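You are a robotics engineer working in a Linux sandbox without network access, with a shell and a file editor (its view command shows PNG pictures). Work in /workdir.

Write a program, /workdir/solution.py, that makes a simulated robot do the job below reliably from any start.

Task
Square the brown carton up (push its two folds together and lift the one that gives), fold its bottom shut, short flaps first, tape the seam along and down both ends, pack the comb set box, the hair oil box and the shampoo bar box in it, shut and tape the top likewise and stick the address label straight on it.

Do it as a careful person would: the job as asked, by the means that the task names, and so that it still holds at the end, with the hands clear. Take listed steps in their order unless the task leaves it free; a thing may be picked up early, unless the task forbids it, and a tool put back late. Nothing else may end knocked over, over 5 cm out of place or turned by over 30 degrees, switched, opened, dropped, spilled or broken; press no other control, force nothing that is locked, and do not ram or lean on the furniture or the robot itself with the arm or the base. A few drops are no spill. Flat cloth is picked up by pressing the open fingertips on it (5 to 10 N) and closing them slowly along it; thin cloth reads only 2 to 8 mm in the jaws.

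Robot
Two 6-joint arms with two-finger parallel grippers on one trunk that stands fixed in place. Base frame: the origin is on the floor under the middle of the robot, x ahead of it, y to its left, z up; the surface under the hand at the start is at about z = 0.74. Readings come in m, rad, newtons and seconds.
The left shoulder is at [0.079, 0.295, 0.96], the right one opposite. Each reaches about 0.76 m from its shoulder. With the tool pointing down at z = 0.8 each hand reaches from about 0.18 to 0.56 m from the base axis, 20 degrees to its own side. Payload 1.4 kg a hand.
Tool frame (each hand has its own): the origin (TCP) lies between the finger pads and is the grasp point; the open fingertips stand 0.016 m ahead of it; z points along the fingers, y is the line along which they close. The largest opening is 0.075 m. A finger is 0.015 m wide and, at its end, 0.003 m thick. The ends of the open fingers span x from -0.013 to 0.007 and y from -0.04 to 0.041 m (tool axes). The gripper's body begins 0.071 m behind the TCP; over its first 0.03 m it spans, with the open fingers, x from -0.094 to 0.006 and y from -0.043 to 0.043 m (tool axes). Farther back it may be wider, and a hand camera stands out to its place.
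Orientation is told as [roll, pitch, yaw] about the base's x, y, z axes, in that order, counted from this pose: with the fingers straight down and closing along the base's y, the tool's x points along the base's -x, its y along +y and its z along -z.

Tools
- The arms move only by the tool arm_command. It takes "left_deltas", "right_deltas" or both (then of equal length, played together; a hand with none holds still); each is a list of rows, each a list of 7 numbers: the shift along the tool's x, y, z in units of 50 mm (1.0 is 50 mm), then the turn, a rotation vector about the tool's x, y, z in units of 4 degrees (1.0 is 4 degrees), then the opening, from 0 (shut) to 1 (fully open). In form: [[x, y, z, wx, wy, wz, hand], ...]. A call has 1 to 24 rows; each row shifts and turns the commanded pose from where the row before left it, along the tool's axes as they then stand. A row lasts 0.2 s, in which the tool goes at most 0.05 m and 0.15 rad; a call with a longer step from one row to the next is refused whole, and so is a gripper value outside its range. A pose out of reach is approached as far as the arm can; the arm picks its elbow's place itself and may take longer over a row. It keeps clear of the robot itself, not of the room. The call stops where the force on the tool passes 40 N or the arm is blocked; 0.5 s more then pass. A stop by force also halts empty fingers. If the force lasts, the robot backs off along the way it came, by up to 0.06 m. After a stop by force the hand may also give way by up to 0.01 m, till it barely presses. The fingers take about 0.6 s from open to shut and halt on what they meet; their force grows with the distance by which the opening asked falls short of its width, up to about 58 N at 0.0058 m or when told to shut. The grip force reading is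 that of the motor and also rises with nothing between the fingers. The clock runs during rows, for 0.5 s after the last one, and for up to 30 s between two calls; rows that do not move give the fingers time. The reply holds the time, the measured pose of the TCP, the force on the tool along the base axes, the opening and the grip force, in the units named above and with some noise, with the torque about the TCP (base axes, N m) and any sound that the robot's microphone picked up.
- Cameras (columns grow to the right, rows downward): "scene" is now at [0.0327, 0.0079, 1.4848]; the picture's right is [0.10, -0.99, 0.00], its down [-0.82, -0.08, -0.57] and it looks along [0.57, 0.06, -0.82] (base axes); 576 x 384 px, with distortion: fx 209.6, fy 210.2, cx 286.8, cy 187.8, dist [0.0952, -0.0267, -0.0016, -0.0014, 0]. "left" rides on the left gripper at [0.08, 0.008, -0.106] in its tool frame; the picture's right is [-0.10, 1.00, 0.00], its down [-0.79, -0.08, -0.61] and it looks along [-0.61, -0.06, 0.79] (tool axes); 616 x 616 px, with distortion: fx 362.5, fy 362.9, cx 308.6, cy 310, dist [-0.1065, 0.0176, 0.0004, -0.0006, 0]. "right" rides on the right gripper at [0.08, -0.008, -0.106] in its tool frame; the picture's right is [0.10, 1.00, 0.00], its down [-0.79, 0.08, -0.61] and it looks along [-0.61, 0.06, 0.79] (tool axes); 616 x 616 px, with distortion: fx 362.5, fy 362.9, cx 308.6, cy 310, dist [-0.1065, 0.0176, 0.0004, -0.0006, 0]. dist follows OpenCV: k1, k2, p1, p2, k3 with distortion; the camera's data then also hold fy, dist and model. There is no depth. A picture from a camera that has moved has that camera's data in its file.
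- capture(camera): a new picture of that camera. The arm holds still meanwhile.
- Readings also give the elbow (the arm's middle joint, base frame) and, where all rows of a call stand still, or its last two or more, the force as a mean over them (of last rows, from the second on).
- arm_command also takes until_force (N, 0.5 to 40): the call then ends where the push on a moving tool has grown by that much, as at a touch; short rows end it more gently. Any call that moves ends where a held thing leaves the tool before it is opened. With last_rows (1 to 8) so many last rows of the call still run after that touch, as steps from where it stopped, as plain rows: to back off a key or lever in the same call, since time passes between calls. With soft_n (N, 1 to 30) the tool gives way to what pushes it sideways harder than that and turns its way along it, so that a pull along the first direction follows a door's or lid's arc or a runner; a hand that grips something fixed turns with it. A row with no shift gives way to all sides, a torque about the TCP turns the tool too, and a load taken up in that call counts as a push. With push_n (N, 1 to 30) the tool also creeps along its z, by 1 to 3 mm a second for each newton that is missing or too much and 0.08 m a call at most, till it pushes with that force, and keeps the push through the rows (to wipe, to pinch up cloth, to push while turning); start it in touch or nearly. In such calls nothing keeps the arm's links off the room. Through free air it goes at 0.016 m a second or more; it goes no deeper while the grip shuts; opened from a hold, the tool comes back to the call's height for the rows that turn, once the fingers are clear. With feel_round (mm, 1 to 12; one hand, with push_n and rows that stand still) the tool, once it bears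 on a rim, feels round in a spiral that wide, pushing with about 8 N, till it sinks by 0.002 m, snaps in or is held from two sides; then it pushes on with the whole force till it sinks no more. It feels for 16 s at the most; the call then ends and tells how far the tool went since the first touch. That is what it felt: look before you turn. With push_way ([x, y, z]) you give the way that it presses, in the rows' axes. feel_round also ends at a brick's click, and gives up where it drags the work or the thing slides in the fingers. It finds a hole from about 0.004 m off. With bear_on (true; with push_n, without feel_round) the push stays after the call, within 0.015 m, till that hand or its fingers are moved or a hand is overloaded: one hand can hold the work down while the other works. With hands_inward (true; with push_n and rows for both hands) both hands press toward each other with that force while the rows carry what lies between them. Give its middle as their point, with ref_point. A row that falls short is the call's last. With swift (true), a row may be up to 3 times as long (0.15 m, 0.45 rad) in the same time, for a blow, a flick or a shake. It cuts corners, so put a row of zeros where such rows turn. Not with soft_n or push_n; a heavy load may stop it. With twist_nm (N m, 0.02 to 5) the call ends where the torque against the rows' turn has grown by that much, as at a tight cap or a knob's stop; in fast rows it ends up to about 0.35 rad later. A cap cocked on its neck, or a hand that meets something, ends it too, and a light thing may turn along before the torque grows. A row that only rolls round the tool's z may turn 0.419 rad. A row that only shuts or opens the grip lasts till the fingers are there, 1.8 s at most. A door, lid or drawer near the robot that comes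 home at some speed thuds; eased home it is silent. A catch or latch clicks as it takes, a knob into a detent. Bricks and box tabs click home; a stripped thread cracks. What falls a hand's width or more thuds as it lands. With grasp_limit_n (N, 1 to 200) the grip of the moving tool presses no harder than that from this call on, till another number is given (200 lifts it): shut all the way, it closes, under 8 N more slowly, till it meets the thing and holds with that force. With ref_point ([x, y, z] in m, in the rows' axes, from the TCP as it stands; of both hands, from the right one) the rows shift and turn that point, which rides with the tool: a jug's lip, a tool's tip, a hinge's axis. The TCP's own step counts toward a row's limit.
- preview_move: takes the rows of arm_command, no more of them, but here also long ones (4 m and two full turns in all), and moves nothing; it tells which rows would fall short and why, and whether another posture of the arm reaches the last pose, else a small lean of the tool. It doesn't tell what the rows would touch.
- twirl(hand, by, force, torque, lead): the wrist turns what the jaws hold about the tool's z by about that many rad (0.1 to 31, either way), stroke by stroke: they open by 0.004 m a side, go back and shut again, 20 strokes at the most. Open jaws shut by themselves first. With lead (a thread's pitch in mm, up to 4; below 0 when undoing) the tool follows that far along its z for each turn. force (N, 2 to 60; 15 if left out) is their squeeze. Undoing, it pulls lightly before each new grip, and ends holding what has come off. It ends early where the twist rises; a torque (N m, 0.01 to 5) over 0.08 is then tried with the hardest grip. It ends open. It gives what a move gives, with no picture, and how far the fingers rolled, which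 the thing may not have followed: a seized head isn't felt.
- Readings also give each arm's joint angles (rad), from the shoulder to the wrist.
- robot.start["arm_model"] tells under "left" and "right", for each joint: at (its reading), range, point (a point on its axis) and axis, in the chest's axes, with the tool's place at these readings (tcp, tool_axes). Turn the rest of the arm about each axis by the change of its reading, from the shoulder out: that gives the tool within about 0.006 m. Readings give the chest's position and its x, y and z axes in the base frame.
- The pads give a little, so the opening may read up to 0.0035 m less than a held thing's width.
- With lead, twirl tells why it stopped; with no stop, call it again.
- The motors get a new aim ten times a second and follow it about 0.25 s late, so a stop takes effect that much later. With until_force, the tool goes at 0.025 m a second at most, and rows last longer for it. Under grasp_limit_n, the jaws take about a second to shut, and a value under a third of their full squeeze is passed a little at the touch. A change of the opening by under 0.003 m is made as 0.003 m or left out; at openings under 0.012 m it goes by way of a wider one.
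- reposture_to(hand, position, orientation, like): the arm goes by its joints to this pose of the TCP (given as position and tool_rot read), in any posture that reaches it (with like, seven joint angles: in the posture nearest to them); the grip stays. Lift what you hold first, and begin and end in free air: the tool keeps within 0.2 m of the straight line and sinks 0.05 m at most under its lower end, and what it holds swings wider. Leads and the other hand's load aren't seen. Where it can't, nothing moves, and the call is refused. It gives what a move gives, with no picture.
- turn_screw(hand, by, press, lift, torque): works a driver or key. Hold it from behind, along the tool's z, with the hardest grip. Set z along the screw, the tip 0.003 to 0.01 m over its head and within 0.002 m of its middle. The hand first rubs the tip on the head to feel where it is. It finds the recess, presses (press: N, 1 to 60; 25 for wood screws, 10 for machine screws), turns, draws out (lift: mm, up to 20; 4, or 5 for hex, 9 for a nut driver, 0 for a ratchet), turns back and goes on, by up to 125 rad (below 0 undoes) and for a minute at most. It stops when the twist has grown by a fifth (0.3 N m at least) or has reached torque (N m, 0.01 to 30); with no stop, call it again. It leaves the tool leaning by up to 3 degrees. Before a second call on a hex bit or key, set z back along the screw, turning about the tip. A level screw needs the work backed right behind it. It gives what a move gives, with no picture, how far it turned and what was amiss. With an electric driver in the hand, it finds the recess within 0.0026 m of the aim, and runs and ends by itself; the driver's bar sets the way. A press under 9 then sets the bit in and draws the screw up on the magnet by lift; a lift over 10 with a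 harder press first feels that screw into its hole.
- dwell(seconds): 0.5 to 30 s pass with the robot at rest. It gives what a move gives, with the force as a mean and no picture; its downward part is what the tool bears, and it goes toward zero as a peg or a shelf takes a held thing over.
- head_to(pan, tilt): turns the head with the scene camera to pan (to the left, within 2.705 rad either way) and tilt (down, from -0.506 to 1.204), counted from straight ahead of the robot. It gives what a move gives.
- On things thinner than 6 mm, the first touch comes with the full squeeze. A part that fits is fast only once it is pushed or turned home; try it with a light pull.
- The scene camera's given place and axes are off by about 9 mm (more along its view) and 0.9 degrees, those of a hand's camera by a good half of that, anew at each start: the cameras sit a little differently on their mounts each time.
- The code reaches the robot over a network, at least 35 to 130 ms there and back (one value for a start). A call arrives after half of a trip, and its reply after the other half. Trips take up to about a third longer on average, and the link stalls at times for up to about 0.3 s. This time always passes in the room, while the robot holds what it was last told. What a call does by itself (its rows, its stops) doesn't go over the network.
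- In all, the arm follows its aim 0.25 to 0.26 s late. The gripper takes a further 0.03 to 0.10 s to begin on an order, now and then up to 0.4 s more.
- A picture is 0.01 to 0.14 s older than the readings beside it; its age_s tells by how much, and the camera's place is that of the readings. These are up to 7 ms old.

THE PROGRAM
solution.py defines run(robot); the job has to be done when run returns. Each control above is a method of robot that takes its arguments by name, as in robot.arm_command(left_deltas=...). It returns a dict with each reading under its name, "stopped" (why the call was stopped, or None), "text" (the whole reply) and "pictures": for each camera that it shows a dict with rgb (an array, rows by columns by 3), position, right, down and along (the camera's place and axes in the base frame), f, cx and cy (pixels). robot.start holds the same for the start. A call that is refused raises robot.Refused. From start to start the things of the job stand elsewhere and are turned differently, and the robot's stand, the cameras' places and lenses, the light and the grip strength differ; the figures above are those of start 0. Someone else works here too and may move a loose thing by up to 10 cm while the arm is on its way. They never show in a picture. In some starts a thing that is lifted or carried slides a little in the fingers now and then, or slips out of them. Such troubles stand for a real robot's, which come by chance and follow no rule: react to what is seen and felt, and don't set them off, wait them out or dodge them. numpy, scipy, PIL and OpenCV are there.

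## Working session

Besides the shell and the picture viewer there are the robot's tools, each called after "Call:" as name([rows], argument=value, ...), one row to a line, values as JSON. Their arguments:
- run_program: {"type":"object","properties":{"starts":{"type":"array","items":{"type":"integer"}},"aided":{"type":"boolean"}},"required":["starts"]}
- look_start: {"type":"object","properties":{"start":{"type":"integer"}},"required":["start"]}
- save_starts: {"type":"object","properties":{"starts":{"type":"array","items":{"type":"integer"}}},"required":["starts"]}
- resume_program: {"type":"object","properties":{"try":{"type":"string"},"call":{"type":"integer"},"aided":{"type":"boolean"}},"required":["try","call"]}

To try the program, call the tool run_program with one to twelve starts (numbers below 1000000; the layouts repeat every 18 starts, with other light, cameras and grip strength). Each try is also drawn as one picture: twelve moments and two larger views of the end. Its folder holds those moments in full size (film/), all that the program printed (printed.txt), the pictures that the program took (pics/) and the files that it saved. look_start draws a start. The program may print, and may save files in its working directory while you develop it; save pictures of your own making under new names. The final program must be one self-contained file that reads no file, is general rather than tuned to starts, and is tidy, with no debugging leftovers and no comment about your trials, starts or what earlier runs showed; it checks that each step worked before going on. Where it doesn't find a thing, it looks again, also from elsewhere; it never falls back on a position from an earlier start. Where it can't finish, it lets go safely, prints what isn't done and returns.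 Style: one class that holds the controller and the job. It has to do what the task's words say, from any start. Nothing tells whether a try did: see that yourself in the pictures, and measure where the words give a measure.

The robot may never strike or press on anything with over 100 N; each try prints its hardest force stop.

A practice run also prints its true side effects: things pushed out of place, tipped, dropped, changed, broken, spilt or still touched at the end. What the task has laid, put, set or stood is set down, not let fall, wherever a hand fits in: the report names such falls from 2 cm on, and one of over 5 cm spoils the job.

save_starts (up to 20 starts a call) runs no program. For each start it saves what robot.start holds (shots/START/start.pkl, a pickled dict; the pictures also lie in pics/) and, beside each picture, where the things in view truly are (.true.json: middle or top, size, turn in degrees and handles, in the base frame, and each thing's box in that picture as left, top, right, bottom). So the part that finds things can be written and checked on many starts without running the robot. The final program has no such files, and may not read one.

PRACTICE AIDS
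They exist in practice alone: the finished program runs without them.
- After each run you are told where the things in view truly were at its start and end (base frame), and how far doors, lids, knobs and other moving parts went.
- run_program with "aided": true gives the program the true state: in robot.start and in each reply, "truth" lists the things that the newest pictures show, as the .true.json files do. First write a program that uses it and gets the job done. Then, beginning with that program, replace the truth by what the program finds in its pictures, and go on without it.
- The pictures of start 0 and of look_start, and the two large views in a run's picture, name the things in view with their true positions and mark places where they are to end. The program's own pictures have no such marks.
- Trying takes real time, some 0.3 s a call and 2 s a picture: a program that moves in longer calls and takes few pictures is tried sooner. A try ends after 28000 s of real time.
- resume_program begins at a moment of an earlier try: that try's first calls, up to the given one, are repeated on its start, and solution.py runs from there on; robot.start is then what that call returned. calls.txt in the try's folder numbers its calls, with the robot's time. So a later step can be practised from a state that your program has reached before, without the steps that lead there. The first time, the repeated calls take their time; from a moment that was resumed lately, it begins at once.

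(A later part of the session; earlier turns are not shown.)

```bash
cd /workdir && for s in 18 19 20 21 23 24 25 26 27 28 29 31; do echo "=== $s"; grep -E "Trouble|FAILED|STOP|TAPE|PACKED|MARK" runs/076_start$s/log.txt | cut -c1-200 | tail -22; done
```

```text
=== 18
=== MARK 0 at call 61 t=57 cpu=34
=== MARK 1 at call 93 t=124 cpu=35
=== MARK 2 at call 150 t=232 cpu=45
=== MARK 3 at call 172 t=268 cpu=46
=== MARK 4 at call 304 t=467 cpu=58
   #381 STOP tape_seam+46 None ['right hand out of reach, approached as far as the arm can: row 3 (row 3: the arm would meet the other arm; short by 0.024 m and 0.0 rad)'] {'left': 0.07, 'right': 0.08
Trouble in trying to tape the seam: the arms were stopped (out of reach).
   #382 STOP back_off+6 None ['right hand out of reach, approached as far as the arm can: row 1 (row 1: the arm would meet the other arm; short by 0.018 m and 0.052 rad)'] {'left': 0.002, 'right': 0.0
   #387 STOP lay+6 stopped in row 24 (right hand): the held thing left the tool; the commanded pose is now the measured one [] {'left': 0.001, 'right': 0.032}
FAILED the arms were stopped (stopped in row 24 (right hand): the held thing left the tool; the commanded pose is now the measured one)
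=== 19
=== MARK 0 at call 61 t=54 cpu=36
=== MARK 1 at call 94 t=118 cpu=37
=== MARK 2 at call 152 t=227 cpu=49
=== MARK 3 at call 173 t=262 cpu=50
=== MARK 4 at call 309 t=469 cpu=74
  TAPE #408 p115 True . . . 35 41 25 59 57 58 54 56 54 53 51 53 53 53 49
=== MARK 5 at call 408 t=631 cpu=87
=== MARK 6 at call 429 t=670 cpu=89
  PACKED #471 comb set box 0.93
=== MARK 7 at call 471 t=724 cpu=92
  PACKED #516 hair oil box 1.59
=== MARK 8 at call 516 t=780 cpu=94
  PACKED #571 shampoo bar box 0.98
=== MARK 9 at call 571 t=854 cpu=100
=== MARK 10 at call 723 t=1122 cpu=164
Trouble in trying to tape the seam: the carton has been moved.
Trouble in trying to tape the seam: the carton has been moved.
Trouble in trying to tape the seam: the carton has been moved.
FAILED could not tape the seam
=== 20
=== MARK 2 at call 156 t=235 cpu=48
=== MARK 3 at call 176 t=269 cpu=49
=== MARK 4 at call 301 t=452 cpu=57
  TAPE #400 p115 True . . . 53 39 39 58 59 57 56 55 60 57 58 53 52 51 53
=== MARK 5 at call 400 t=609 cpu=66
=== MARK 6 at call 421 t=650 cpu=67
   #444 STOP take_box+18 stopped in row 4 (left hand): the held thing left the tool; the commanded pose is now the measured one [] {'left': 0.005, 'right': 0.001}
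Trouble in trying to pack the comb set box: the arms were stopped (stopped in row 4 (left hand): the held thing left the tool; the commanded pose is now the measured one).
  PACKED #463 comb set box 0.0
  PACKED #510 comb set box 0.9
=== MARK 7 at call 510 t=755 cpu=71
  PACKED #548 hair oil box 1.76
=== MARK 8 at call 548 t=806 cpu=72
  PACKED #603 shampoo bar box 1.14
=== MARK 9 at call 603 t=878 cpu=78
=== MARK 10 at call 751 t=1142 cpu=148
Trouble in trying to tape the seam: there is no room for it.
Trouble in trying to tape the seam: there is no room for it.
Trouble in trying to tape the seam: there is no room for it.
Trouble in trying to tape the seam: there is no room for it.
Trouble in trying to tape the seam: there is no room for it.
FAILED could not tape the seam
=== 21
=== MARK 0 at call 61 t=54 cpu=34
=== MARK 1 at call 97 t=122 cpu=35
=== MARK 2 at call 134 t=194 cpu=37
=== MARK 3 at call 157 t=230 cpu=38
=== MARK 4 at call 286 t=418 cpu=50
  TAPE #386 p109 True . . . 73 71 60 63 61 58 58 56 56 54 55 54 52 49 47
=== MARK 5 at call 386 t=571 cpu=57
=== MARK 6 at call 411 t=616 cpu=61
  PACKED #458 comb set box 0.81
=== MARK 7 at call 458 t=674 cpu=64
  PACKED #504 hair oil box 1.92
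=== MARK 8 at call 504 t=733 cpu=66
  PACKED #564 shampoo bar box 1.15
=== MARK 9 at call 564 t=811 cpu=73
=== MARK 10 at call 726 t=1082 cpu=145
Trouble in trying to tape the seam: there is no room for it.
Trouble in trying to tape the seam: there is no room for it.
Trouble in trying to tape the seam: there is no room for it.
Trouble in trying to tape the seam: there is no room for it.
Trouble in trying to tape the seam: there is no room for it.
FAILED could not tape the seam
=== 23
=== MARK 0 at call 61 t=53 cpu=35
=== MARK 1 at call 96 t=119 cpu=36
=== MARK 2 at call 135 t=200 cpu=47
=== MARK 3 at call 158 t=235 cpu=48
=== MARK 4 at call 286 t=425 cpu=63
  TAPE #388 p109 True . . . 58 50 43 58 58 58 56 58 56 53 55 52 52 52 52
=== MARK 5 at call 388 t=582 cpu=71
=== MARK 6 at call 412 t=625 cpu=75
  PACKED #457 comb set box 0.92
=== MARK 7 at call 457 t=680 cpu=78
  PACKED #501 hair oil box 1.61
=== MARK 8 at call 501 t=734 cpu=80
  PACKED #542 shampoo bar box 1.31
=== MARK 9 at call 542 t=783 cpu=83
=== MARK 10 at call 726 t=1074 cpu=138
  TAPE #830 p209 False 4 8 9 24 18 26 59 57 58 57 59 58 61 57 53 53 50 50
  TAPE #996 p237 False 4 5 7 23 22 26 57 59 59 58 58 60 58 56 54 52 49 50
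  TAPE #1080 p253 False 8 6 7 21 23 25 56 58 56 56 55 61 59 55 55 53 52 50
   #1102 STOP take_gun+17 stopped in row 5 (right hand): the held thing left the tool; the commanded pose is now the measured one [] {'left': 0.003, 'right': 0.008}
Trouble in trying to tape the seam: the arms were stopped (stopped in row 5 (right hand): the held thing left the tool; the commanded pose is now the measured one).
  TAPE #1118 p266 False 7 6 7 21 23 24 57 57 56 57 59 55 58 56 56 51 51 50
FAILED could not tape the seam
=== 24
=== MARK 0 at call 61 t=52 cpu=35
=== MARK 1 at call 98 t=120 cpu=36
=== MARK 2 at call 137 t=190 cpu=38
=== MARK 3 at call 160 t=226 cpu=39
=== MARK 4 at call 294 t=414 cpu=54
  TAPE #398 p109 True . . . 50 43 40 60 58 55 58 54 54 54 55 51 49 48 50
=== MARK 5 at call 398 t=569 cpu=62
=== MARK 6 at call 452 t=664 cpu=74
  PACKED #498 comb set box 0.92
=== MARK 7 at call 498 t=717 cpu=76
  PACKED #540 hair oil box 1.55
=== MARK 8 at call 540 t=769 cpu=77
  PACKED #600 shampoo bar box 1.04
=== MARK 9 at call 600 t=841 cpu=84
=== MARK 10 at call 803 t=1173 cpu=165
FAILED could not tape the seam
=== 25
=== MARK 0 at call 61 t=53 cpu=35
=== MARK 1 at call 101 t=124 cpu=36
=== MARK 2 at call 160 t=232 cpu=48
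=== MARK 3 at call 182 t=266 cpu=49
=== MARK 4 at call 314 t=454 cpu=59
Trouble in trying to tape the seam: the gun's roller is off its way.
  TAPE #498 p133 True . . . 53 32 36 57 56 57 54 54 54 54 56 52 50 50 51
=== MARK 5 at call 498 t=739 cpu=80
=== MARK 6 at call 522 t=780 cpu=82
  PACKED #567 comb set box 0.0
Trouble in trying to pack the comb set box: the comb set box is not to be found.
  PACKED #597 comb set box 0.0
Trouble in trying to pack the comb set box: the comb set box is not to be found.
  PACKED #627 comb set box 0.0
Trouble in trying to pack the comb set box: the comb set box is not to be found.
  PACKED #657 comb set box 0.0
Trouble in trying to pack the comb set box: the comb set box is not to be found.
  PACKED #687 comb set box 0.0
FAILED could not pack the comb set box
=== 26
=== MARK 8 at call 529 t=789 cpu=93
   #547 STOP take_box+13 stopped in row 1 (left hand): the force on the tool passed its limit at 42 N (the readings are from after the stop); the commanded pose is now the mea [] {'left': 0.079, 'righ
Trouble in trying to pack the shampoo bar box: the shampoo bar box is not in the fingers.
   #561 STOP is_packed+3 None ['left hand out of reach, approached as far as the arm can: row 5 (row 5: joint 4 at its end (1 is at the shoulder); short by 0.009 m and 0.035 rad)'] {'left': 0.409, 'ri
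  PACKED #564 shampoo bar box 0.09
   #583 STOP take_box+13 stopped in row 1 (left hand): the force on the tool passed its limit at 42 N (the readings are from after the stop); the commanded pose is now the mea [] {'left': 0.079, 'righ
Trouble in trying to pack the shampoo bar box: the shampoo bar box is not in the fingers.
   #597 STOP is_packed+3 None ['left hand out of reach, approached as far as the arm can: row 2 (row 2: joint 4 at its end (1 is at the shoulder); short by 0.019 m and 0.087 rad)'] {'left': 0.412, 'ri
  PACKED #600 shampoo bar box 0.08
   #619 STOP take_box+13 stopped in row 1 (left hand): the force on the tool passed its limit at 42 N (the readings are from after the stop); the commanded pose is now the mea [] {'left': 0.079, 'righ
Trouble in trying to pack the shampoo bar box: the shampoo bar box is not in the fingers.
   #633 STOP is_packed+3 None ['left hand out of reach, approached as far as the arm can: row 4 (row 4: joint 4 at its end (1 is at the shoulder); short by 0.007 m and 0.035 rad)'] {'left': 0.417, 'ri
  PACKED #636 shampoo bar box 0.06
   #655 STOP take_box+13 stopped in row 1 (left hand): the force on the tool passed its limit at 41 N (the readings are from after the stop); the commanded pose is now the mea [] {'left': 0.08, 'right
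Trouble in trying to pack the shampoo bar box: the shampoo bar box is not in the fingers.
   #669 STOP is_packed+3 None ['left hand out of reach, approached as far as the arm can: row 5 (row 5: joint 4 at its end (1 is at the shoulder); short by 0.009 m and 0.035 rad)'] {'left': 0.409, 'ri
  PACKED #672 shampoo bar box 0.05
   #691 STOP take_box+13 stopped in row 1 (left hand): the force on the tool passed its limit at 44 N (the readings are from after the stop); the commanded pose is now the mea [] {'left': 0.079, 'righ
Trouble in trying to pack the shampoo bar box: the shampoo bar box is not in the fingers.
   #705 STOP is_packed+3 None ['left hand out of reach, approached as far as the arm can: row 4 (row 4: joint 4 at its end (1 is at the shoulder); short by 0.009 m and 0.035 rad)'] {'left': 0.418, 'ri
  PACKED #708 shampoo bar box 0.09
FAILED could not pack the shampoo bar box
=== 27
=== MARK 0 at call 61 t=54 cpu=34
=== MARK 1 at call 96 t=120 cpu=35
=== MARK 2 at call 153 t=232 cpu=52
=== MARK 3 at call 175 t=268 cpu=53
Trouble in trying to bend the left flap: the left flap jams.
=== MARK 4 at call 334 t=491 cpu=67
   #409 STOP tape_seam+47 None ['left hand out of reach, approached as far as the arm can: row 2 (row 2: the arm would meet the other arm; short by 0.028 m and 0.087 rad)'] {'left': 0.024, 'right': 0.
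Trouble in trying to tape the seam: the arms were stopped (out of reach).
  TAPE #435 p121 True . . . 57 50 48 62 61 59 57 55 56 59 52 58 56 56 56
=== MARK 5 at call 435 t=657 cpu=77
=== MARK 6 at call 489 t=754 cpu=93
Trouble in trying to pack the comb set box: there is no room for it.
  PACKED #507 comb set box 0.0
Trouble in trying to pack the comb set box: there is no room for it.
  PACKED #525 comb set box 0.0
Trouble in trying to pack the comb set box: there is no room for it.
  PACKED #543 comb set box 0.0
Trouble in trying to pack the comb set box: there is no room for it.
  PACKED #561 comb set box 0.0
Trouble in trying to pack the comb set box: there is no room for it.
  PACKED #579 comb set box 0.0
FAILED could not pack the comb set box
=== 28
=== MARK 0 at call 61 t=56 cpu=36
=== MARK 1 at call 96 t=124 cpu=37
=== MARK 2 at call 152 t=246 cpu=61
=== MARK 3 at call 175 t=285 cpu=62
=== MARK 4 at call 306 t=484 cpu=80
   #385 STOP tape_seam+46 None ['right hand out of reach, approached as far as the arm can: row 2 (row 2: the arm would meet the other arm; short by 0.008 m and 0.0 rad)'] {'left': 0.075, 'right': 0.1
Trouble in trying to tape the seam: the arms were stopped (out of reach).
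   #386 STOP back_off+6 None ['right hand out of reach, approached as far as the arm can: row 1 (row 1: the arm would meet the other arm; short by 0.026 m and 0.07 rad)'] {'left': 0.003, 'right': 0.02
  TAPE #491 p127 True . . . 63 74 58 70 63 68 65 65 67 61 60 61 60 59 59
=== MARK 5 at call 491 t=786 cpu=98
=== MARK 6 at call 516 t=837 cpu=103
  PACKED #562 comb set box 0.0
Trouble in trying to pack the comb set box: the carton has been moved.
  PACKED #599 comb set box 0.0
Trouble in trying to pack the comb set box: the carton has been moved.
  PACKED #623 comb set box 0.0
Trouble in trying to pack the comb set box: the carton has been moved.
  PACKED #647 comb set box 0.0
Trouble in trying to pack the comb set box: the comb set box has been moved.
  PACKED #691 comb set box 0.0
FAILED could not pack the comb set box
=== 29
=== MARK 2 at call 154 t=237 cpu=47
=== MARK 3 at call 177 t=274 cpu=48
=== MARK 4 at call 316 t=477 cpu=60
   #393 STOP tape_seam+46 None ['right hand out of reach, approached as far as the arm can: row 3 (row 3: the arm would meet the other arm; short by 0.034 m and 0.0 rad)'] {'left': 0.066, 'right': 0.0
Trouble in trying to tape the seam: the arms were stopped (out of reach).
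   #394 STOP back_off+6 None ['right hand out of reach, approached as far as the arm can: row 1 (row 1: the arm would meet the other arm; short by 0.02 m and 0.052 rad)'] {'left': 0.003, 'right': 0.02
  TAPE #424 p115 True . . . 70 57 27 66 61 63 61 60 61 59 59 61 60 55 59
=== MARK 5 at call 424 t=648 cpu=69
=== MARK 6 at call 449 t=694 cpu=72
  PACKED #512 comb set box 0.92
=== MARK 7 at call 512 t=782 cpu=80
  PACKED #554 hair oil box 1.18
=== MARK 8 at call 554 t=838 cpu=82
  PACKED #632 shampoo bar box 1.16
=== MARK 9 at call 632 t=951 cpu=93
=== MARK 10 at call 787 t=1220 cpu=156
Trouble in trying to tape the seam: there is no room for it.
Trouble in trying to tape the seam: there is no room for it.
Trouble in trying to tape the seam: there is no room for it.
Trouble in trying to tape the seam: there is no room for it.
Trouble in trying to tape the seam: there is no room for it.
FAILED could not tape the seam
=== 31
=== MARK 1 at call 96 t=118 cpu=38
=== MARK 2 at call 152 t=245 cpu=70
=== MARK 3 at call 177 t=283 cpu=72
=== MARK 4 at call 306 t=472 cpu=91
   #383 STOP tape_seam+47 None ['left hand out of reach, approached as far as the arm can: row 2 (row 2: the arm would meet the other arm; short by 0.013 m and 0.035 rad)'] {'left': 0.028, 'right': 0.
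Trouble in trying to tape the seam: the arms were stopped (out of reach).
   #384 STOP back_off+6 None ['right hand out of reach, approached as far as the arm can: row 1 (row 1: the arm would meet the other arm; short by 0.005 m and 0.017 rad)'] {'left': 0.0, 'right': 0.029
  TAPE #413 p115 True . . . 55 59 59 67 65 64 60 60 61 58 57 56 53 56 57
=== MARK 5 at call 413 t=633 cpu=100
=== MARK 6 at call 438 t=678 cpu=104
   #445 STOP draw_box+8 None ["left hand out of reach, approached as far as the arm can: row 11 (row 11: the arm would meet the robot's body; short by 0.005 m and 0.017 rad)"] {'left': 0.009, 'right':
Trouble in trying to pack the comb set box: there is no room for it.
  PACKED #494 comb set box 0.0
Trouble in trying to pack the comb set box: there is no room for it.
  PACKED #512 comb set box 0.0
Trouble in trying to pack the comb set box: there is no room for it.
  PACKED #530 comb set box 0.0
Trouble in trying to pack the comb set box: there is no room for it.
  PACKED #548 comb set box 0.0
Trouble in trying to pack the comb set box: there is no room for it.
  PACKED #566 comb set box 0.0
FAILED could not pack the comb set box
```

```bash
cd /workdir && cat src/00_head.py src/10_motion.py src/15_travel.py
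```

```text
"""Square up, fold, tape, pack and label a brown carton with two arms.

The robot first calibrates its arms and cameras against each other. It knows each thing as a set of boxes, whose
outline it fits to the pictures. Every step is rehearsed on that model, to choose where and how it can be done.
"""
import contextlib
import copy
import functools
import itertools

import cv2
import numpy as np
from scipy.ndimage import binary_dilation, binary_fill_holes
from scipy.sparse import coo_matrix
from scipy.sparse.csgraph import connected_components
from scipy.spatial.transform import Rotation

X, Y, Z = np.eye(3)
CORNERS = np.array(list(itertools.product((-0.5, 0.5), repeat=3)))
TABLE = 0.74
MAP, CELL = ((-0.15, 1.0), (-0.85, 0.85)), 0.004

# The robot.
HANDS = ("left", "right")
CAMERAS = HANDS + ("scene",)
SIDE = {"left": 1.0, "right": -1.0}
TOOL_DOWN = np.diag([-1.0, 1.0, -1.0])
FULL_OPENING = 0.075
TIP = np.array([-0.002, 0.0, 0.016])
JOINT_LOW = np.array([-2.583, -1.536, 0.035, -1.536, 0.035, -2.059])
JOINT_HIGH = np.array([3.019, 2.059, 3.054, 1.536, 3.107, 2.059])
JOINT_FLEX = np.array([0, 0.0012, 0, 0.0075, 0.016, 0.016])
JOINT_STIFFNESS = np.array([80.0, 80.0, 80.0, 10.0, 10.0, 10.0])
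JOINT_FRICTION = np.array([0.004, 0.010, 0.010, 0.007, 0.007, 0.006])
TRUNK = ((-.07, 0, .828), (.46, .86, .076))

# Balls (x, y, z, radius) that fill the arm: a finger, from its pad; the hand, in the tool's frame; the wrist motor.
FINGER_BALLS = np.array([(-.002, .003, .011, .005), (-.008, .007, -.008, .008), (-.030, .007, -.016, .007),
                         (-.006, .011, -.032, .012), (-.055, .012, -.038, .011), (-.005, .014, -.058, .015),
                         (-.045, .014, -.060, .016), (-.080, .014, -.060, .016)])
HAND_BALLS = np.array([(-.062, 0, -.104, .038), (-.026, 0, -.104, .038), (-.044, 0, -.125, .036),
                       (-.044, 0, -.170, .034), (.035, 0, -.122, .012), (.083, 0, -.118, .021)])
WRIST_BALLS = np.array([(.045, 0, .031), (.080, 0, .033), (.050, .045, .032)])

# How far the true robot may differ from its readings: joint offsets, arm base, camera shift and camera turn.
ARM_SPREAD = [0.01, 0.012, 0.015, 0.04, 0.03, 0.04] + [0.015] * 3 + [0.004, 0.004, 0.008] + [0.006] * 3
ERROR_SPREAD = np.array(ARM_SPREAD * 2 + [0.007, 0.007, 0.012] + [0.01] * 3)

# Joint angles (degrees, the same for both arms) that show the table from all sides, high above the things on it.
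REST = (0, -17, 103, 79, 90, 0)
SURVEY = ((12, -36, 154, 27, 67, 59), (-13, -39, 124, 66, 40, 66), (14, 2, 118, 36, 86, 109),
          (30, -13, 88, 72, 75, 79), (23, 24, 95, 54, 87, 64), (42, -8, 117, 60, 106, 30),
          (25, 25, 88, 62, 88, 1), (39, -6, 146, -12, 101, -86), (6, 11, 108, 44, 76, -60),
          (22, 25, 87, 64, 89, -87), (17, 13, 86, 51, 77, -90), (20, -24, 97, 72, 95, -67))

# Places of the left wrist (the right one's are mirrored) from which the hands watch the work.
LOOKOUTS = ((0.22, 0.32, 1.2), (0.33, 0.22, 1.27), (0.30, 0.36, 1.12))

# Colours as (log red/green, log blue/green), counted from the table's.
COLOURS = {"table": [(0, 0)], "grey": [(-.05, .17)], "brown": [(.165, -.16)], "pink": [(.2, .21)],
           "orange": [(.29, -.42), (.37, -.7), (.42, -1.0)], "yellow": [(.12, -.55), (.19, -.9), (.26, -1.3)],
           "teal": [(-.35, .15), (-.8, .17)], "red": [(.7, .05), (1.1, .03)]}
LOOKS = {"carton": ("brown",), "comb set box": ("teal",), "hair oil box": ("orange",), "shampoo bar box": ("pink",),
         "label": ("white",), "gun": ("red", "pink")}

# The things. The carton's length lies along its seam; its flaps count near, left, far, right.
LENGTH, WIDTH, HEIGHT, FLAP, BOARD = 0.240, 0.170, 0.101, 0.0845, 0.004
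ANGLES = {"corner": 6, "near": 7, "left": 8, "far": 9, "right": 10}
BOXES = {"comb set box": (.048, .150, .026), "hair oil box": (.042, .125, .040), "shampoo bar box": (.054, .078, .032)}
LABEL = (.114, .076, .001)
FEEDER = ((.026, 0, -.0378), (.118, .120, .0745))
HUB, ROLLER, HANDLE, GRIP = np.array([(.039, .009, .0555), (.142, -.053, .029), (-.085, -.018, .0325), (-.06, -.018, .022)])
GUN_BALLS = np.array([(x, y, z, .013) for x, y in ((.142, -.053), (.125, -.03)) for z in (.012, .042)]
                     + [(.038 + .03 * np.cos(a), .008 + .03 * np.sin(a), .027, .028) for a in np.arange(6) * np.pi / 3]
                     + [(x, -.018, .029, .016) for x in (-.05, -.08, -.11, -.14)])
ON_TABLE = np.array([.01, .01, 0, 0, 0, 5])
LEAFLET = (.420, .285, 18)
GUN_WEIGHT, GUN_CENTRE = 4.2, np.array([.03, -.005, .027])

# The job. A crease springs back to a part of the angle at which it was held; boxes go to the far wall (1), the near
# wall (-1) or between the two; the fingertips reach so deep below a box's top.
SPRING, CLAMP, TAPING_GRIP = 0.675, 5.0, (180, -15)
WALL = {"comb set box": 1, "hair oil box": -1, "shampoo bar box": 0}
DEPTH = {"comb set box": 0.017, "hair oil box": 0.017, "shampoo bar box": 0.012}
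MOST_STRAIN, TRIES = 8.0, 5
STATIONS = {"squaring": (0.47, -0.04, 0), "upside down": (0.42, -0.06, 12),
            "taping": (0.415, -0.075, 48), "turning": (0.41, -0.05, 5), "packing": (0.42, -0.04, 5),
            "upright": (0.44, -0.11, 13), "gun": (0.38, -0.53, 45)}
CHANGING = ("aim", "opening", "push", "load", "carried", "working_point", "held", "grasp", "things", "stance", "touched",
            "gun_home")


def unit(v):
    v = np.asarray(v, float)
    return v / np.linalg.norm(v)


def rot(axis, degrees):
    return cv2.Rodrigues(unit(axis) * np.radians(degrees))[0]


def pose(position=(0, 0, 0), rotation=np.eye(3)):
    frame = np.eye(4)
    frame[:3, :3] = rotation
    frame[:3, 3] = position
    return frame


def on_table(x, y, yaw):
    return pose((x, y, TABLE), rot(Z, yaw))


def yaw_of(frame):
    return np.degrees(np.arctan2(frame[1, 0], frame[0, 0]))


def wrapped(degrees, period=360):
    return (degrees + period / 2) % period - period / 2


def inverse(frame):
    return pose(-frame[:3, :3].T @ frame[:3, 3], frame[:3, :3].T)


def apply(frame, points):
    return np.asarray(points, float) @ frame[:3, :3].T + frame[:3, 3]


def shifted(frame, shift):
    return pose(frame[:3, 3] + np.asarray(shift, float), frame[:3, :3])


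def turn_between(a, b):
    """Rotation vector, in the axes of frame a, that turns it into frame b."""
    return Rotation.from_matrix(a[:3, :3].T @ b[:3, :3]).as_rotvec()


def blend(a, b, t):
    return pose(a[:3, 3] + t * (b[:3, 3] - a[:3, 3]), a[:3, :3] @ cv2.Rodrigues(turn_between(a, b) * t)[0])


def tool_axes(fingers, camera_side):
    """Tool rotation with z along `fingers` and x (the camera's side) towards `camera_side`."""
    z = unit(fingers)
    x = unit(np.asarray(camera_side, float) - z * np.dot(z, camera_side))
    return np.column_stack([x, np.cross(z, x), z])


def down(yaw=0.0, lean=0.0):
    """Fingers down, turned by yaw, their tips leaning away from the camera's side by lean (degrees)."""
    return rot(Z, yaw) @ rot(Y, -lean) @ TOOL_DOWN


def tip_at(point, rotation):
    """Tool pose that puts the fingertips at a point."""
    return pose(np.asarray(point, float) - rotation @ TIP, rotation)


def touch(frame, point, rotation, force=(0, 0, 0), finger=0):
    """Waypoint with the fingertips at a point of a frame, exerting a force; finger ±1 means one open finger's tip."""
    return frame @ tip_at(point, rotation) @ pose(-0.0385 * finger * Y), frame[:3, :3] @ force


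def solids(boxes):
    """Frames and sizes of a list of boxes, as two arrays."""
    return np.array([b[0] for b in boxes]).reshape(-1, 4, 4), np.array([b[1] for b in boxes], float).reshape(-1, 3)


def distances(points, frames, sizes):
    """Distance of each point from each box (negative inside)."""
    beyond = np.abs(np.einsum("mji,nmj->nmi", frames[:, :3, :3], points[:, None] - frames[:, :3, 3])) - sizes / 2
    return np.linalg.norm(np.maximum(beyond, 0), axis=2) + np.minimum(beyond.max(axis=2), 0)


def first_hit(origin, lines, frames, sizes):
    """How far each line runs from its origin before it meets one of the boxes."""
    start = np.einsum("mji,...mj->...mi", frames[:, :3, :3], origin[..., None, :] - frames[:, :3, 3])
    along = (lines @ frames[:, :3, :3]).transpose(1, 0, 2) + 1e-12
    a, b = (-sizes / 2 - start) / along, (sizes / 2 - start) / along
    enter, leave = np.minimum(a, b).max(2), np.maximum(a, b).min(2)
    return np.where((enter <= leave) & (enter > 0), enter, np.inf).min(1, initial=np.inf)


def edge_points(sizes, step):
    """Points along the edges of boxes: the box of each, its place in that box and the edge's direction."""
    found = []
    for index, size in enumerate(sizes):
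        for axis in np.flatnonzero(size > 0.008):
            count = int(size[axis] / step) + 1
            grid = [(np.arange(count) + 0.5) / count - 0.5 if i == axis else (-0.5, 0.5) for i in range(3)]
            found += [(index, *(size * p), axis) for p in itertools.product(*grid)]
    found = np.array(found)
    return found[:, 0].astype(int), found[:, 1:4], np.eye(3)[found[:, 4].astype(int)]


def placed(frames, points):
    """Each point moved by its own frame."""
    return np.einsum("nij,nj->ni", frames[:, :3, :3], points) + frames[:, :3, 3]


def newton_step(residuals, x, nudge=1e-4):
    """One Gauss-Newton step towards the least squares of a function."""
    here = residuals(x)
    slopes = np.column_stack([(residuals(x + nudge * e) - here) / nudge for e in np.eye(len(x))])
    return -np.linalg.solve(slopes.T @ slopes, slopes.T @ here)


def minimise(cost, start, low, high, enough=-np.inf, finest=0.03):
    """Pattern search within bounds; cost(x, best) may give up as soon as it is past the best so far."""
    chance, x, best, stride = np.random.default_rng(0), start, cost(start, np.inf), 0.32
    while stride > finest and best > enough:
        before, axes = best, np.eye(len(x))
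        for way in np.vstack([axes, -axes, chance.normal(size=(2 * len(x), len(x))) / 2]):
            trial = np.clip(x + stride * (high - low) * way, low, high)
            value = cost(trial, best) if best > enough and np.any(trial != x) else best
            if value < best:
                x, best = trial, value
        if before - best < 0.02 * abs(before) + 0.01:
            stride /= 2
    return x, best


class Failed(Exception):
    """A step of the job could not be done."""


class CartonPacker:
    def __init__(self, robot):
        self.robot = robot
        self.state = robot.start
        self.chest = np.array(self.state["chest position"], float)
        self.command = {h: self.reading(h) for h in HANDS}
        self.aim = dict(self.command)
        self.opening = {h: self.width(h) for h in HANDS}
        self.push = {h: np.zeros(3) for h in HANDS}
        self.drag = {h: np.zeros(6) for h in HANDS}
        self.errors = self.split_errors(np.zeros(len(ERROR_SPREAD)))
        self.mount = {h: inverse(self.command[h]) @ self.given_frame(self.state["pictures"][h]) for h in HANDS}
        self.table_colour = {}
        self.working_point = {h: TIP for h in HANDS}
        self.load = {h: (0.0, TIP) for h in HANDS}
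        self.carried = {h: np.zeros((0, 4)) for h in HANDS}
        self.things = {}
        self.colours = dict(LOOKS)
        self.fixtures = {}
        self.table_corner = None
        self.stance = "lying"
        self.held = {h: None for h in HANDS}
        self.grasp = {h: np.eye(4) for h in HANDS}
        self.gun_home = None
        self.sounds = ""
        self.creased = set()
        self.last_seen = {}
        self.leeway, self.astray = 0.012, set()
        self.touched = ()
        self.rehearsing = False
        self.strains, self.tolerated = {}, np.inf

    # ------------------------------------------------------------------ kinematics

    def reading(self, hand):
        turn = Rotation.from_euler("xyz", self.state[hand + "_tool_rot"]).as_matrix()
        return pose(self.state[hand + "_position"], turn @ TOOL_DOWN)

    def force(self, hand):
        return np.array(self.state[hand + "_contact_force"], float)

    def width(self, hand):
        return self.state[hand + "_gripper_width"]

    def links(self, hand, q):
        """Tool pose for joint angles, with a point and the axis of every joint."""
        side = SIDE[hand]
        offsets = ((0.06, 0.3 * side, 0), (0.02, 0, 0), (0, 0, 0.264), (-0.06, 0, 0.245), (0, 0, -0.074), (0, 0, 0))
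        local_axes = (-side * Z, Y, Y, Y, side * X, side * Z)
        point, turn, points, axes = self.chest, np.eye(3), [], []
        for offset, axis, angle in zip(offsets, local_axes, q - (0, 0, 0, np.pi, np.pi / 2, 0)):
            point = point + turn @ offset
            points.append(point)
            axes.append(turn @ axis)
            turn = turn @ cv2.Rodrigues(axis * angle)[0]
        turn = turn @ TOOL_DOWN
        return pose(point + turn @ (0.044, 0, 0.1663), turn), np.array(points), np.array(axes)

    def joints_for(self, hand, frame):
        """Joint angles for a tool pose and their least distance from a limit (negative: out of reach)."""
        side = SIDE[hand]
        wrist = apply(frame, (-0.044, 0, -0.1663)) - self.chest - (0.06, 0.3 * side, 0)
        azimuth = np.arctan2(wrist[1], wrist[0])
        c, s = np.cos(azimuth), np.sin(azimuth)
        m = np.array([[c, s, 0], [-s, c, 0], [0, 0, 1]]) @ frame[:3, :3] @ TOOL_DOWN
        pitch = np.pi + np.arctan2(m[0, 2], m[2, 2])
        if pitch > 1.7 * np.pi:
            pitch -= 2 * np.pi
        sway = -np.arcsin(np.clip(m[1, 2], -1, 1))
        roll = np.arctan2(m[1, 0], m[1, 1])
        out = np.hypot(wrist[0], wrist[1]) - 0.02 - 0.074 * np.sin(pitch)
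        up = wrist[2] - 0.074 * np.cos(pitch)
        upper, fore = 0.264, np.hypot(0.245, 0.06)
        cosine = (out ** 2 + up ** 2 - upper ** 2 - fore ** 2) / (2 * upper * fore)
        bend = np.arccos(np.clip(cosine, -1, 1))
        shoulder = np.arctan2(out, up) - np.arctan2(fore * np.sin(bend), upper + fore * np.cos(bend))
        elbow = bend + np.arctan2(0.06, 0.245)
        q = np.array([-side * azimuth, shoulder, elbow, pitch - shoulder - elbow, np.pi / 2 + side * sway, side * roll])
        margin = min(np.min(q - JOINT_LOW), np.min(JOINT_HIGH - q), 4 * (0.985 - cosine))
        return q, margin

    def torques(self, hand, q, *loads):
        """Joint torques from forces, each given with its point of attack in the tool's frame."""
        frame, points, axes = self.links(hand, q)
        return np.sum(axes * sum(np.cross(apply(frame, at) - points, force) for force, at in loads), axis=1)

    def sag(self, hand, q):
        """How far the weight of the hand and its load bends each joint beyond its reading."""
        weight, centre = self.load[hand]
        return JOINT_FLEX * self.torques(hand, q, (-11.0 * Z, (-0.04, 0, -0.13)), (-weight * Z, centre))

    def true_pose(self, hand, q, errors=None):
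        errors = self.errors[hand] if errors is None else errors
        return shifted(self.links(hand, q + errors[:6] + self.sag(hand, q))[0], errors[6:9])

    def motor_angles(self, hand, frame):
        """Joint readings at which the tool truly has this pose."""
        q = self.joints_for(hand, shifted(frame, -self.errors[hand][6:9]))[0]
        return q - self.errors[hand][:6] - self.sag(hand, q)

    def tool(self, hand):
        return self.true_pose(hand, self.joints_for(hand, self.reading(hand))[0])

    def reach(self, hand, frames):
        """The least margin to the joints' limits over these tool poses."""
        worst = np.inf
        for frame in frames:
            q, margin = self.joints_for(hand, shifted(frame, -self.errors[hand][6:9]))
            q = q - self.errors[hand][:6]
            worst = min(worst, margin, np.min(q - JOINT_LOW), np.min(JOINT_HIGH - q))
        return worst

    def balls(self, hand, frame, opening, loaded=True):
        """Centres and radii of balls that fill an arm, from the fingertips to the upper arm."""
        q = self.joints_for(hand, frame)[0]
        _, points, axes = self.links(hand, q)
        finger = FINGER_BALLS + (0, max(opening, BOXES.get(self.held[hand], (0,))[0]) / 2, 0, 0)
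        on_tool = np.vstack([finger, finger * (1, -1, 1, 1), HAND_BALLS] + [self.carried[hand]] * loaded)
        shoulder, elbow, fore, wrist = points[1:5]
        motor = wrist + np.outer(WRIST_BALLS[:, 0], SIDE[hand] * axes[4]) + np.outer(WRIST_BALLS[:, 1], unit(fore - wrist))
        arm = np.vstack([np.linspace(fore, elbow, 6), np.linspace(elbow, shoulder, 6)[1:4]])
        radii = np.r_[on_tool[:, 3], WRIST_BALLS[:, 2], .042, .032, .03, .032, .04, .045, .04, .04, .04]
        return np.vstack([apply(frame, on_tool[:, :3]), motor, arm]), radii

    def body_gap(self, hand, frame, arm):
        """Spare room between an arm's balls and the trunk, the head's column and the arm's own foot.

        The robot also minds that room itself, at the pose that it takes itself to have.
        """
        def gap(centres, radii):
            trunk = distances(centres, *solids([(pose(TRUNK[0]), TRUNK[1])]))[:, 0]
            column = np.hypot(centres[:, 0] + 0.04, centres[:, 1]) - 0.025
            from_foot = centres - (0.06, 0.3 * SIDE[hand], 0.965)
            foot = np.linalg.norm(np.c_[from_foot[:, :2], np.maximum(from_foot[:, 2], 0)], axis=1) - 0.055
            return np.min((np.minimum.reduce([trunk, column, foot]) - radii)[:-8])

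        if gap(*arm) > 0.06:
            return gap(*arm) - self.leeway
        centres, radii = self.balls(hand, self.commanded(hand, frame), self.opening[hand], False)
        return min(gap(*arm), gap(centres, radii + self.leeway - 0.009 * (np.arange(len(radii)) < 2 * len(FINGER_BALLS))))

    @staticmethod
    def gap_between(one, other):
        return np.min(np.linalg.norm(one[0][:, None] - other[0], axis=2) - one[1][:, None] - other[1])

    # ------------------------------------------------------------------ motion

    def call(self, name, **arguments):
        if self.rehearsing:
            return self.state
        try:
            reply = getattr(self.robot, name)(**arguments)
        except self.robot.Refused as refusal:
            raise Failed(f"the robot refused a call ({refusal})") from None
        self.sounds += "".join(line for line in reply["text"].splitlines() if line.startswith("heard"))
        if "time_s" in reply:
            self.state = reply
        return reply

    def check(self, condition, complaint):
        if not (condition or self.rehearsing):
            raise Failed(complaint)

    def wait(self, seconds):
        self.call("dwell", seconds=seconds)

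    def grip(self, hand, opening, force=200):
        """Work the fingers alone, and wait till they are there."""
        self.opening[hand] = opening
        self.call("arm_command", **{hand + "_deltas": [[0] * 6 + [opening / FULL_OPENING]]}, grasp_limit_n=force)

    def both(self, path, speed=1.0):
        """Move both hands, each along the path that a function gives for its side."""
        self.move(path(SIDE["left"]), path(SIDE["right"]), speed)

    def move(self, left=None, right=None, speed=1.0):
        """Lead the hands through waypoints.

        A waypoint is a tool pose, an opening (m), a force for the fingertips to exert (N), or a tuple of these.
        """
        paths = {h: p if isinstance(p, list) else [p] for h, p in zip(HANDS, (left, right)) if p is not None}
        rows = {h: [] for h in paths}
        at = {h: (self.opening[h], self.push[h], self.aim[h]) for h in paths}
        for i in range(max(map(len, paths.values()))):
            goals, count = {h: list(at[h]) for h in paths}, 1
            for h, path in paths.items():
                entry = path[min(i, len(path) - 1)]
                for part in entry if isinstance(entry, tuple) else (entry,):
                    goals[h][np.ndim(part)] = part
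                size = max(np.linalg.norm(goals[h][2][:3, 3] - at[h][2][:3, 3]) / 0.035,
                           np.linalg.norm(turn_between(at[h][2], goals[h][2])) / 0.11)
                size += np.linalg.norm(goals[h][1] - at[h][1]) / 6
                count = max(count, int(np.ceil(size / (2.5 if self.rehearsing else speed) - 1e-6)))
            for h in paths:
                for t in np.arange(1, count + 1) / count:
                    rows[h].append((goals[h][0], at[h][1] + t * (goals[h][1] - at[h][1]), blend(at[h][2], goals[h][2], t)))
            at = goals
        (self.judge if self.rehearsing else self.play)(rows)

    def play(self, rows):
        """Send rows of (opening, force, pose)."""
        for first in range(0, len(next(iter(rows.values()))), 24):
            deltas = {}
            for h, listed in rows.items():
                deltas[h + "_deltas"] = []
                before = self.motor_angles(h, self.aim[h])
                for self.opening[h], self.push[h], self.aim[h] in listed[first:first + 24]:
                    q = self.motor_angles(h, self.aim[h])
                    self.drag[h] = np.clip(self.drag[h] + 2 * (q - before), -JOINT_FRICTION, JOINT_FRICTION)
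                    deltas[h + "_deltas"].append(self.row(h, q))
                    before = q
            reply = self.call("arm_command", **deltas)
            if reply["stopped"] or "out of reach" in reply["text"]:
                for h in HANDS if reply["stopped"] else rows:
                    self.command[h], self.aim[h] = self.reading(h), self.tool(h)
                    self.drag[h], self.push[h] = np.zeros(6), np.zeros(3)
                self.astray = set() if reply["stopped"] else self.astray | set(rows)
                self.leeway += 0.003 * ("would meet" in reply["text"])
                raise Failed(f"the arms were stopped ({reply['stopped'] or 'out of reach'})")

    def pushing(self, hand, q):
        """The joint angles to command, for the soft joints to bear the load and exert the force at these."""
        weight, centre = self.load[hand]
        return q + self.torques(hand, q, (self.push[hand], self.working_point[hand]), (weight * Z, centre)) / JOINT_STIFFNESS

    def row(self, hand, q):
        """The row that commands these joint readings, with allowance for friction and for the force to exert."""
        q = self.pushing(hand, q) + self.drag[hand]
        frame = self.links(hand, np.clip(q, JOINT_LOW + 0.002, JOINT_HIGH - 0.002))[0]
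        shift = apply(inverse(self.command[hand]), frame[:3, 3])
        turn = turn_between(self.command[hand], frame)
        part = 1 / max(1.0, np.linalg.norm(shift) / 0.049, np.linalg.norm(turn) / 0.148)
        self.command[hand] = blend(self.command[hand], frame, part)
        opening = np.clip(self.opening[hand] / FULL_OPENING, 0, 1)
        return [float(v) for v in (*(part * shift / 0.05), *(part * np.degrees(turn) / 4), opening)]

    def commanded(self, hand, frame):
        """The pose that the robot takes itself to be told, for the tool to have this one."""
        return self.links(hand, self.pushing(hand, self.motor_angles(hand, frame)))[0]

    def follow(self, hand, path, slack, complaint, speed=1.0):
        """Lead a hand through waypoints, as long as it keeps up with them."""
        for waypoint in path:
            self.move(**{hand: waypoint}, speed=speed)
            self.check(np.linalg.norm(self.miss(hand)) < slack, complaint)

    def miss(self, hand):
        """Where the working point is, counted from where it is meant to be."""
        return apply(self.tool(hand), self.working_point[hand]) - apply(self.aim[hand], self.working_point[hand])

    def settle(self, *hands, tolerance=0.0012):
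        """In free air, take up what the joints' friction has left of the last motion."""
        for _ in range(4):
            off = [h for h in hands if np.linalg.norm(self.miss(h)) > tolerance]
            if self.rehearsing or not off:
                return
            deltas = {}
            for h in off:
                wanted = self.motor_angles(h, self.aim[h])
                lag = wanted - self.joints_for(h, self.reading(h))[0]
                self.drag[h] = np.clip(self.drag[h] + lag, -JOINT_FRICTION - 0.03, JOINT_FRICTION + 0.03)
                deltas[h + "_deltas"] = [self.row(h, wanted)]
            self.call("arm_command", **deltas)


    # ------------------------------------------------------------------ ways through free air

    def by_joints(self, hand, start, end):
        """Tool poses on the way that turns every joint evenly, from one set of angles to another."""
        count = int(np.abs(start - end).max() / 0.095) + 1
        return (self.true_pose(hand, start + (end - start) * t) for t in np.arange(1, count + 1) / count)

    def way(self, hand, goal, opening):
        """Joint angles that lead to a goal clear of everything known, or None. A tree of ways grows from each end."""
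        other, boxes, ends = HANDS[hand == "left"], self.surroundings(), (self.aim[hand], goal)
        other = self.balls(other, self.aim[other], self.opening[other])

        def gaps(frame):
            centres, radii = self.balls(hand, frame, opening)
            return np.r_[self.gap_between((centres, radii), other) - self.leeway, self.body_gap(hand, frame, (centres, radii)),
                         np.min(distances(centres, *boxes) - radii[:, None], axis=0)]

        def clear(frame):
            needed = [gap + 0.1 * max(0.02, np.linalg.norm(frame[:3, 3] - end[:3, 3])) - 0.005 for gap, end in zip(tight, ends)]
            return np.all(gaps(frame) > np.minimum(np.minimum(*needed), 0.022))

        def free(start, end):
            return all(map(clear, self.by_joints(hand, start, end)))

        tight, chance = [gaps(end) for end in ends], np.random.default_rng(0)
        trees = [[[self.motor_angles(hand, end)]] for end in ends]
        for i in range(2500):
            branch = trees[i % 2][chance.integers(len(trees[i % 2]))]
            if i:
                stride = chance.choice((0.04, 0.1, 0.25))
                frame = self.true_pose(hand, branch[-1] + chance.normal(size=6) * stride * chance.integers(2))
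                frame = shifted(frame, (chance.normal(size=3) + 0.7 * Z) * stride / 4)
                q = self.motor_angles(hand, frame)
                if self.reach(hand, [frame]) < 0.04 or not free(branch[-1], q):
                    continue
                branch = branch + [q]
                trees[i % 2].append(branch)
            facing = min(trees[1 - i % 2], key=lambda b: np.linalg.norm(b[-1] - branch[-1]))
            if free(branch[-1], facing[-1]):
                stops = (branch + facing[::-1])[::-1 if i % 2 else 1]
                for k in range(len(stops) - 2, 0, -1):
                    if free(stops[k - 1], stops[k + 1]):
                        del stops[k]
                return stops
        return None

    def travel(self, hand, goal, opening=None):
        """Go to a pose through free air, with a short halt at each bend of the way."""
        opening = self.opening[hand] if opening is None else opening
        if self.rehearsing:
            return self.judge({hand: [(opening, 0 * Z, goal)]})
        for tries_left in range(0 if self.held[hand] else 2, -1, -1):
            narrow = min(opening, self.opening[hand])
            stops = self.way(hand, goal, narrow)
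            self.check(stops, f"the {hand} arm finds no free way")
            legs = [list(self.by_joints(hand, start, end)) for start, end in zip(stops, stops[1:])]
            path = [frame for leg in legs for frame in leg + leg[-1:]][:-2]
            try:
                return self.move(**{hand: [(frame, narrow, 0 * Z) for frame in path] + [(goal, opening, 0 * Z)]}, speed=1.25)
            except Failed:
                if not tries_left:
                    raise

    def regain_command(self, hand):
        """A pose out of reach leaves the robot with a command that is not known; tell it the present one outright."""
        frame = self.command[hand]
        with contextlib.suppress(Failed):
            self.call("reposture_to", hand=hand, position=frame[:3, 3].tolist(), like=self.state[hand + "_joint angles"],
                      orientation=Rotation.from_matrix(frame[:3, :3] @ TOOL_DOWN).as_euler("xyz").tolist())
            self.astray.discard(hand)
```

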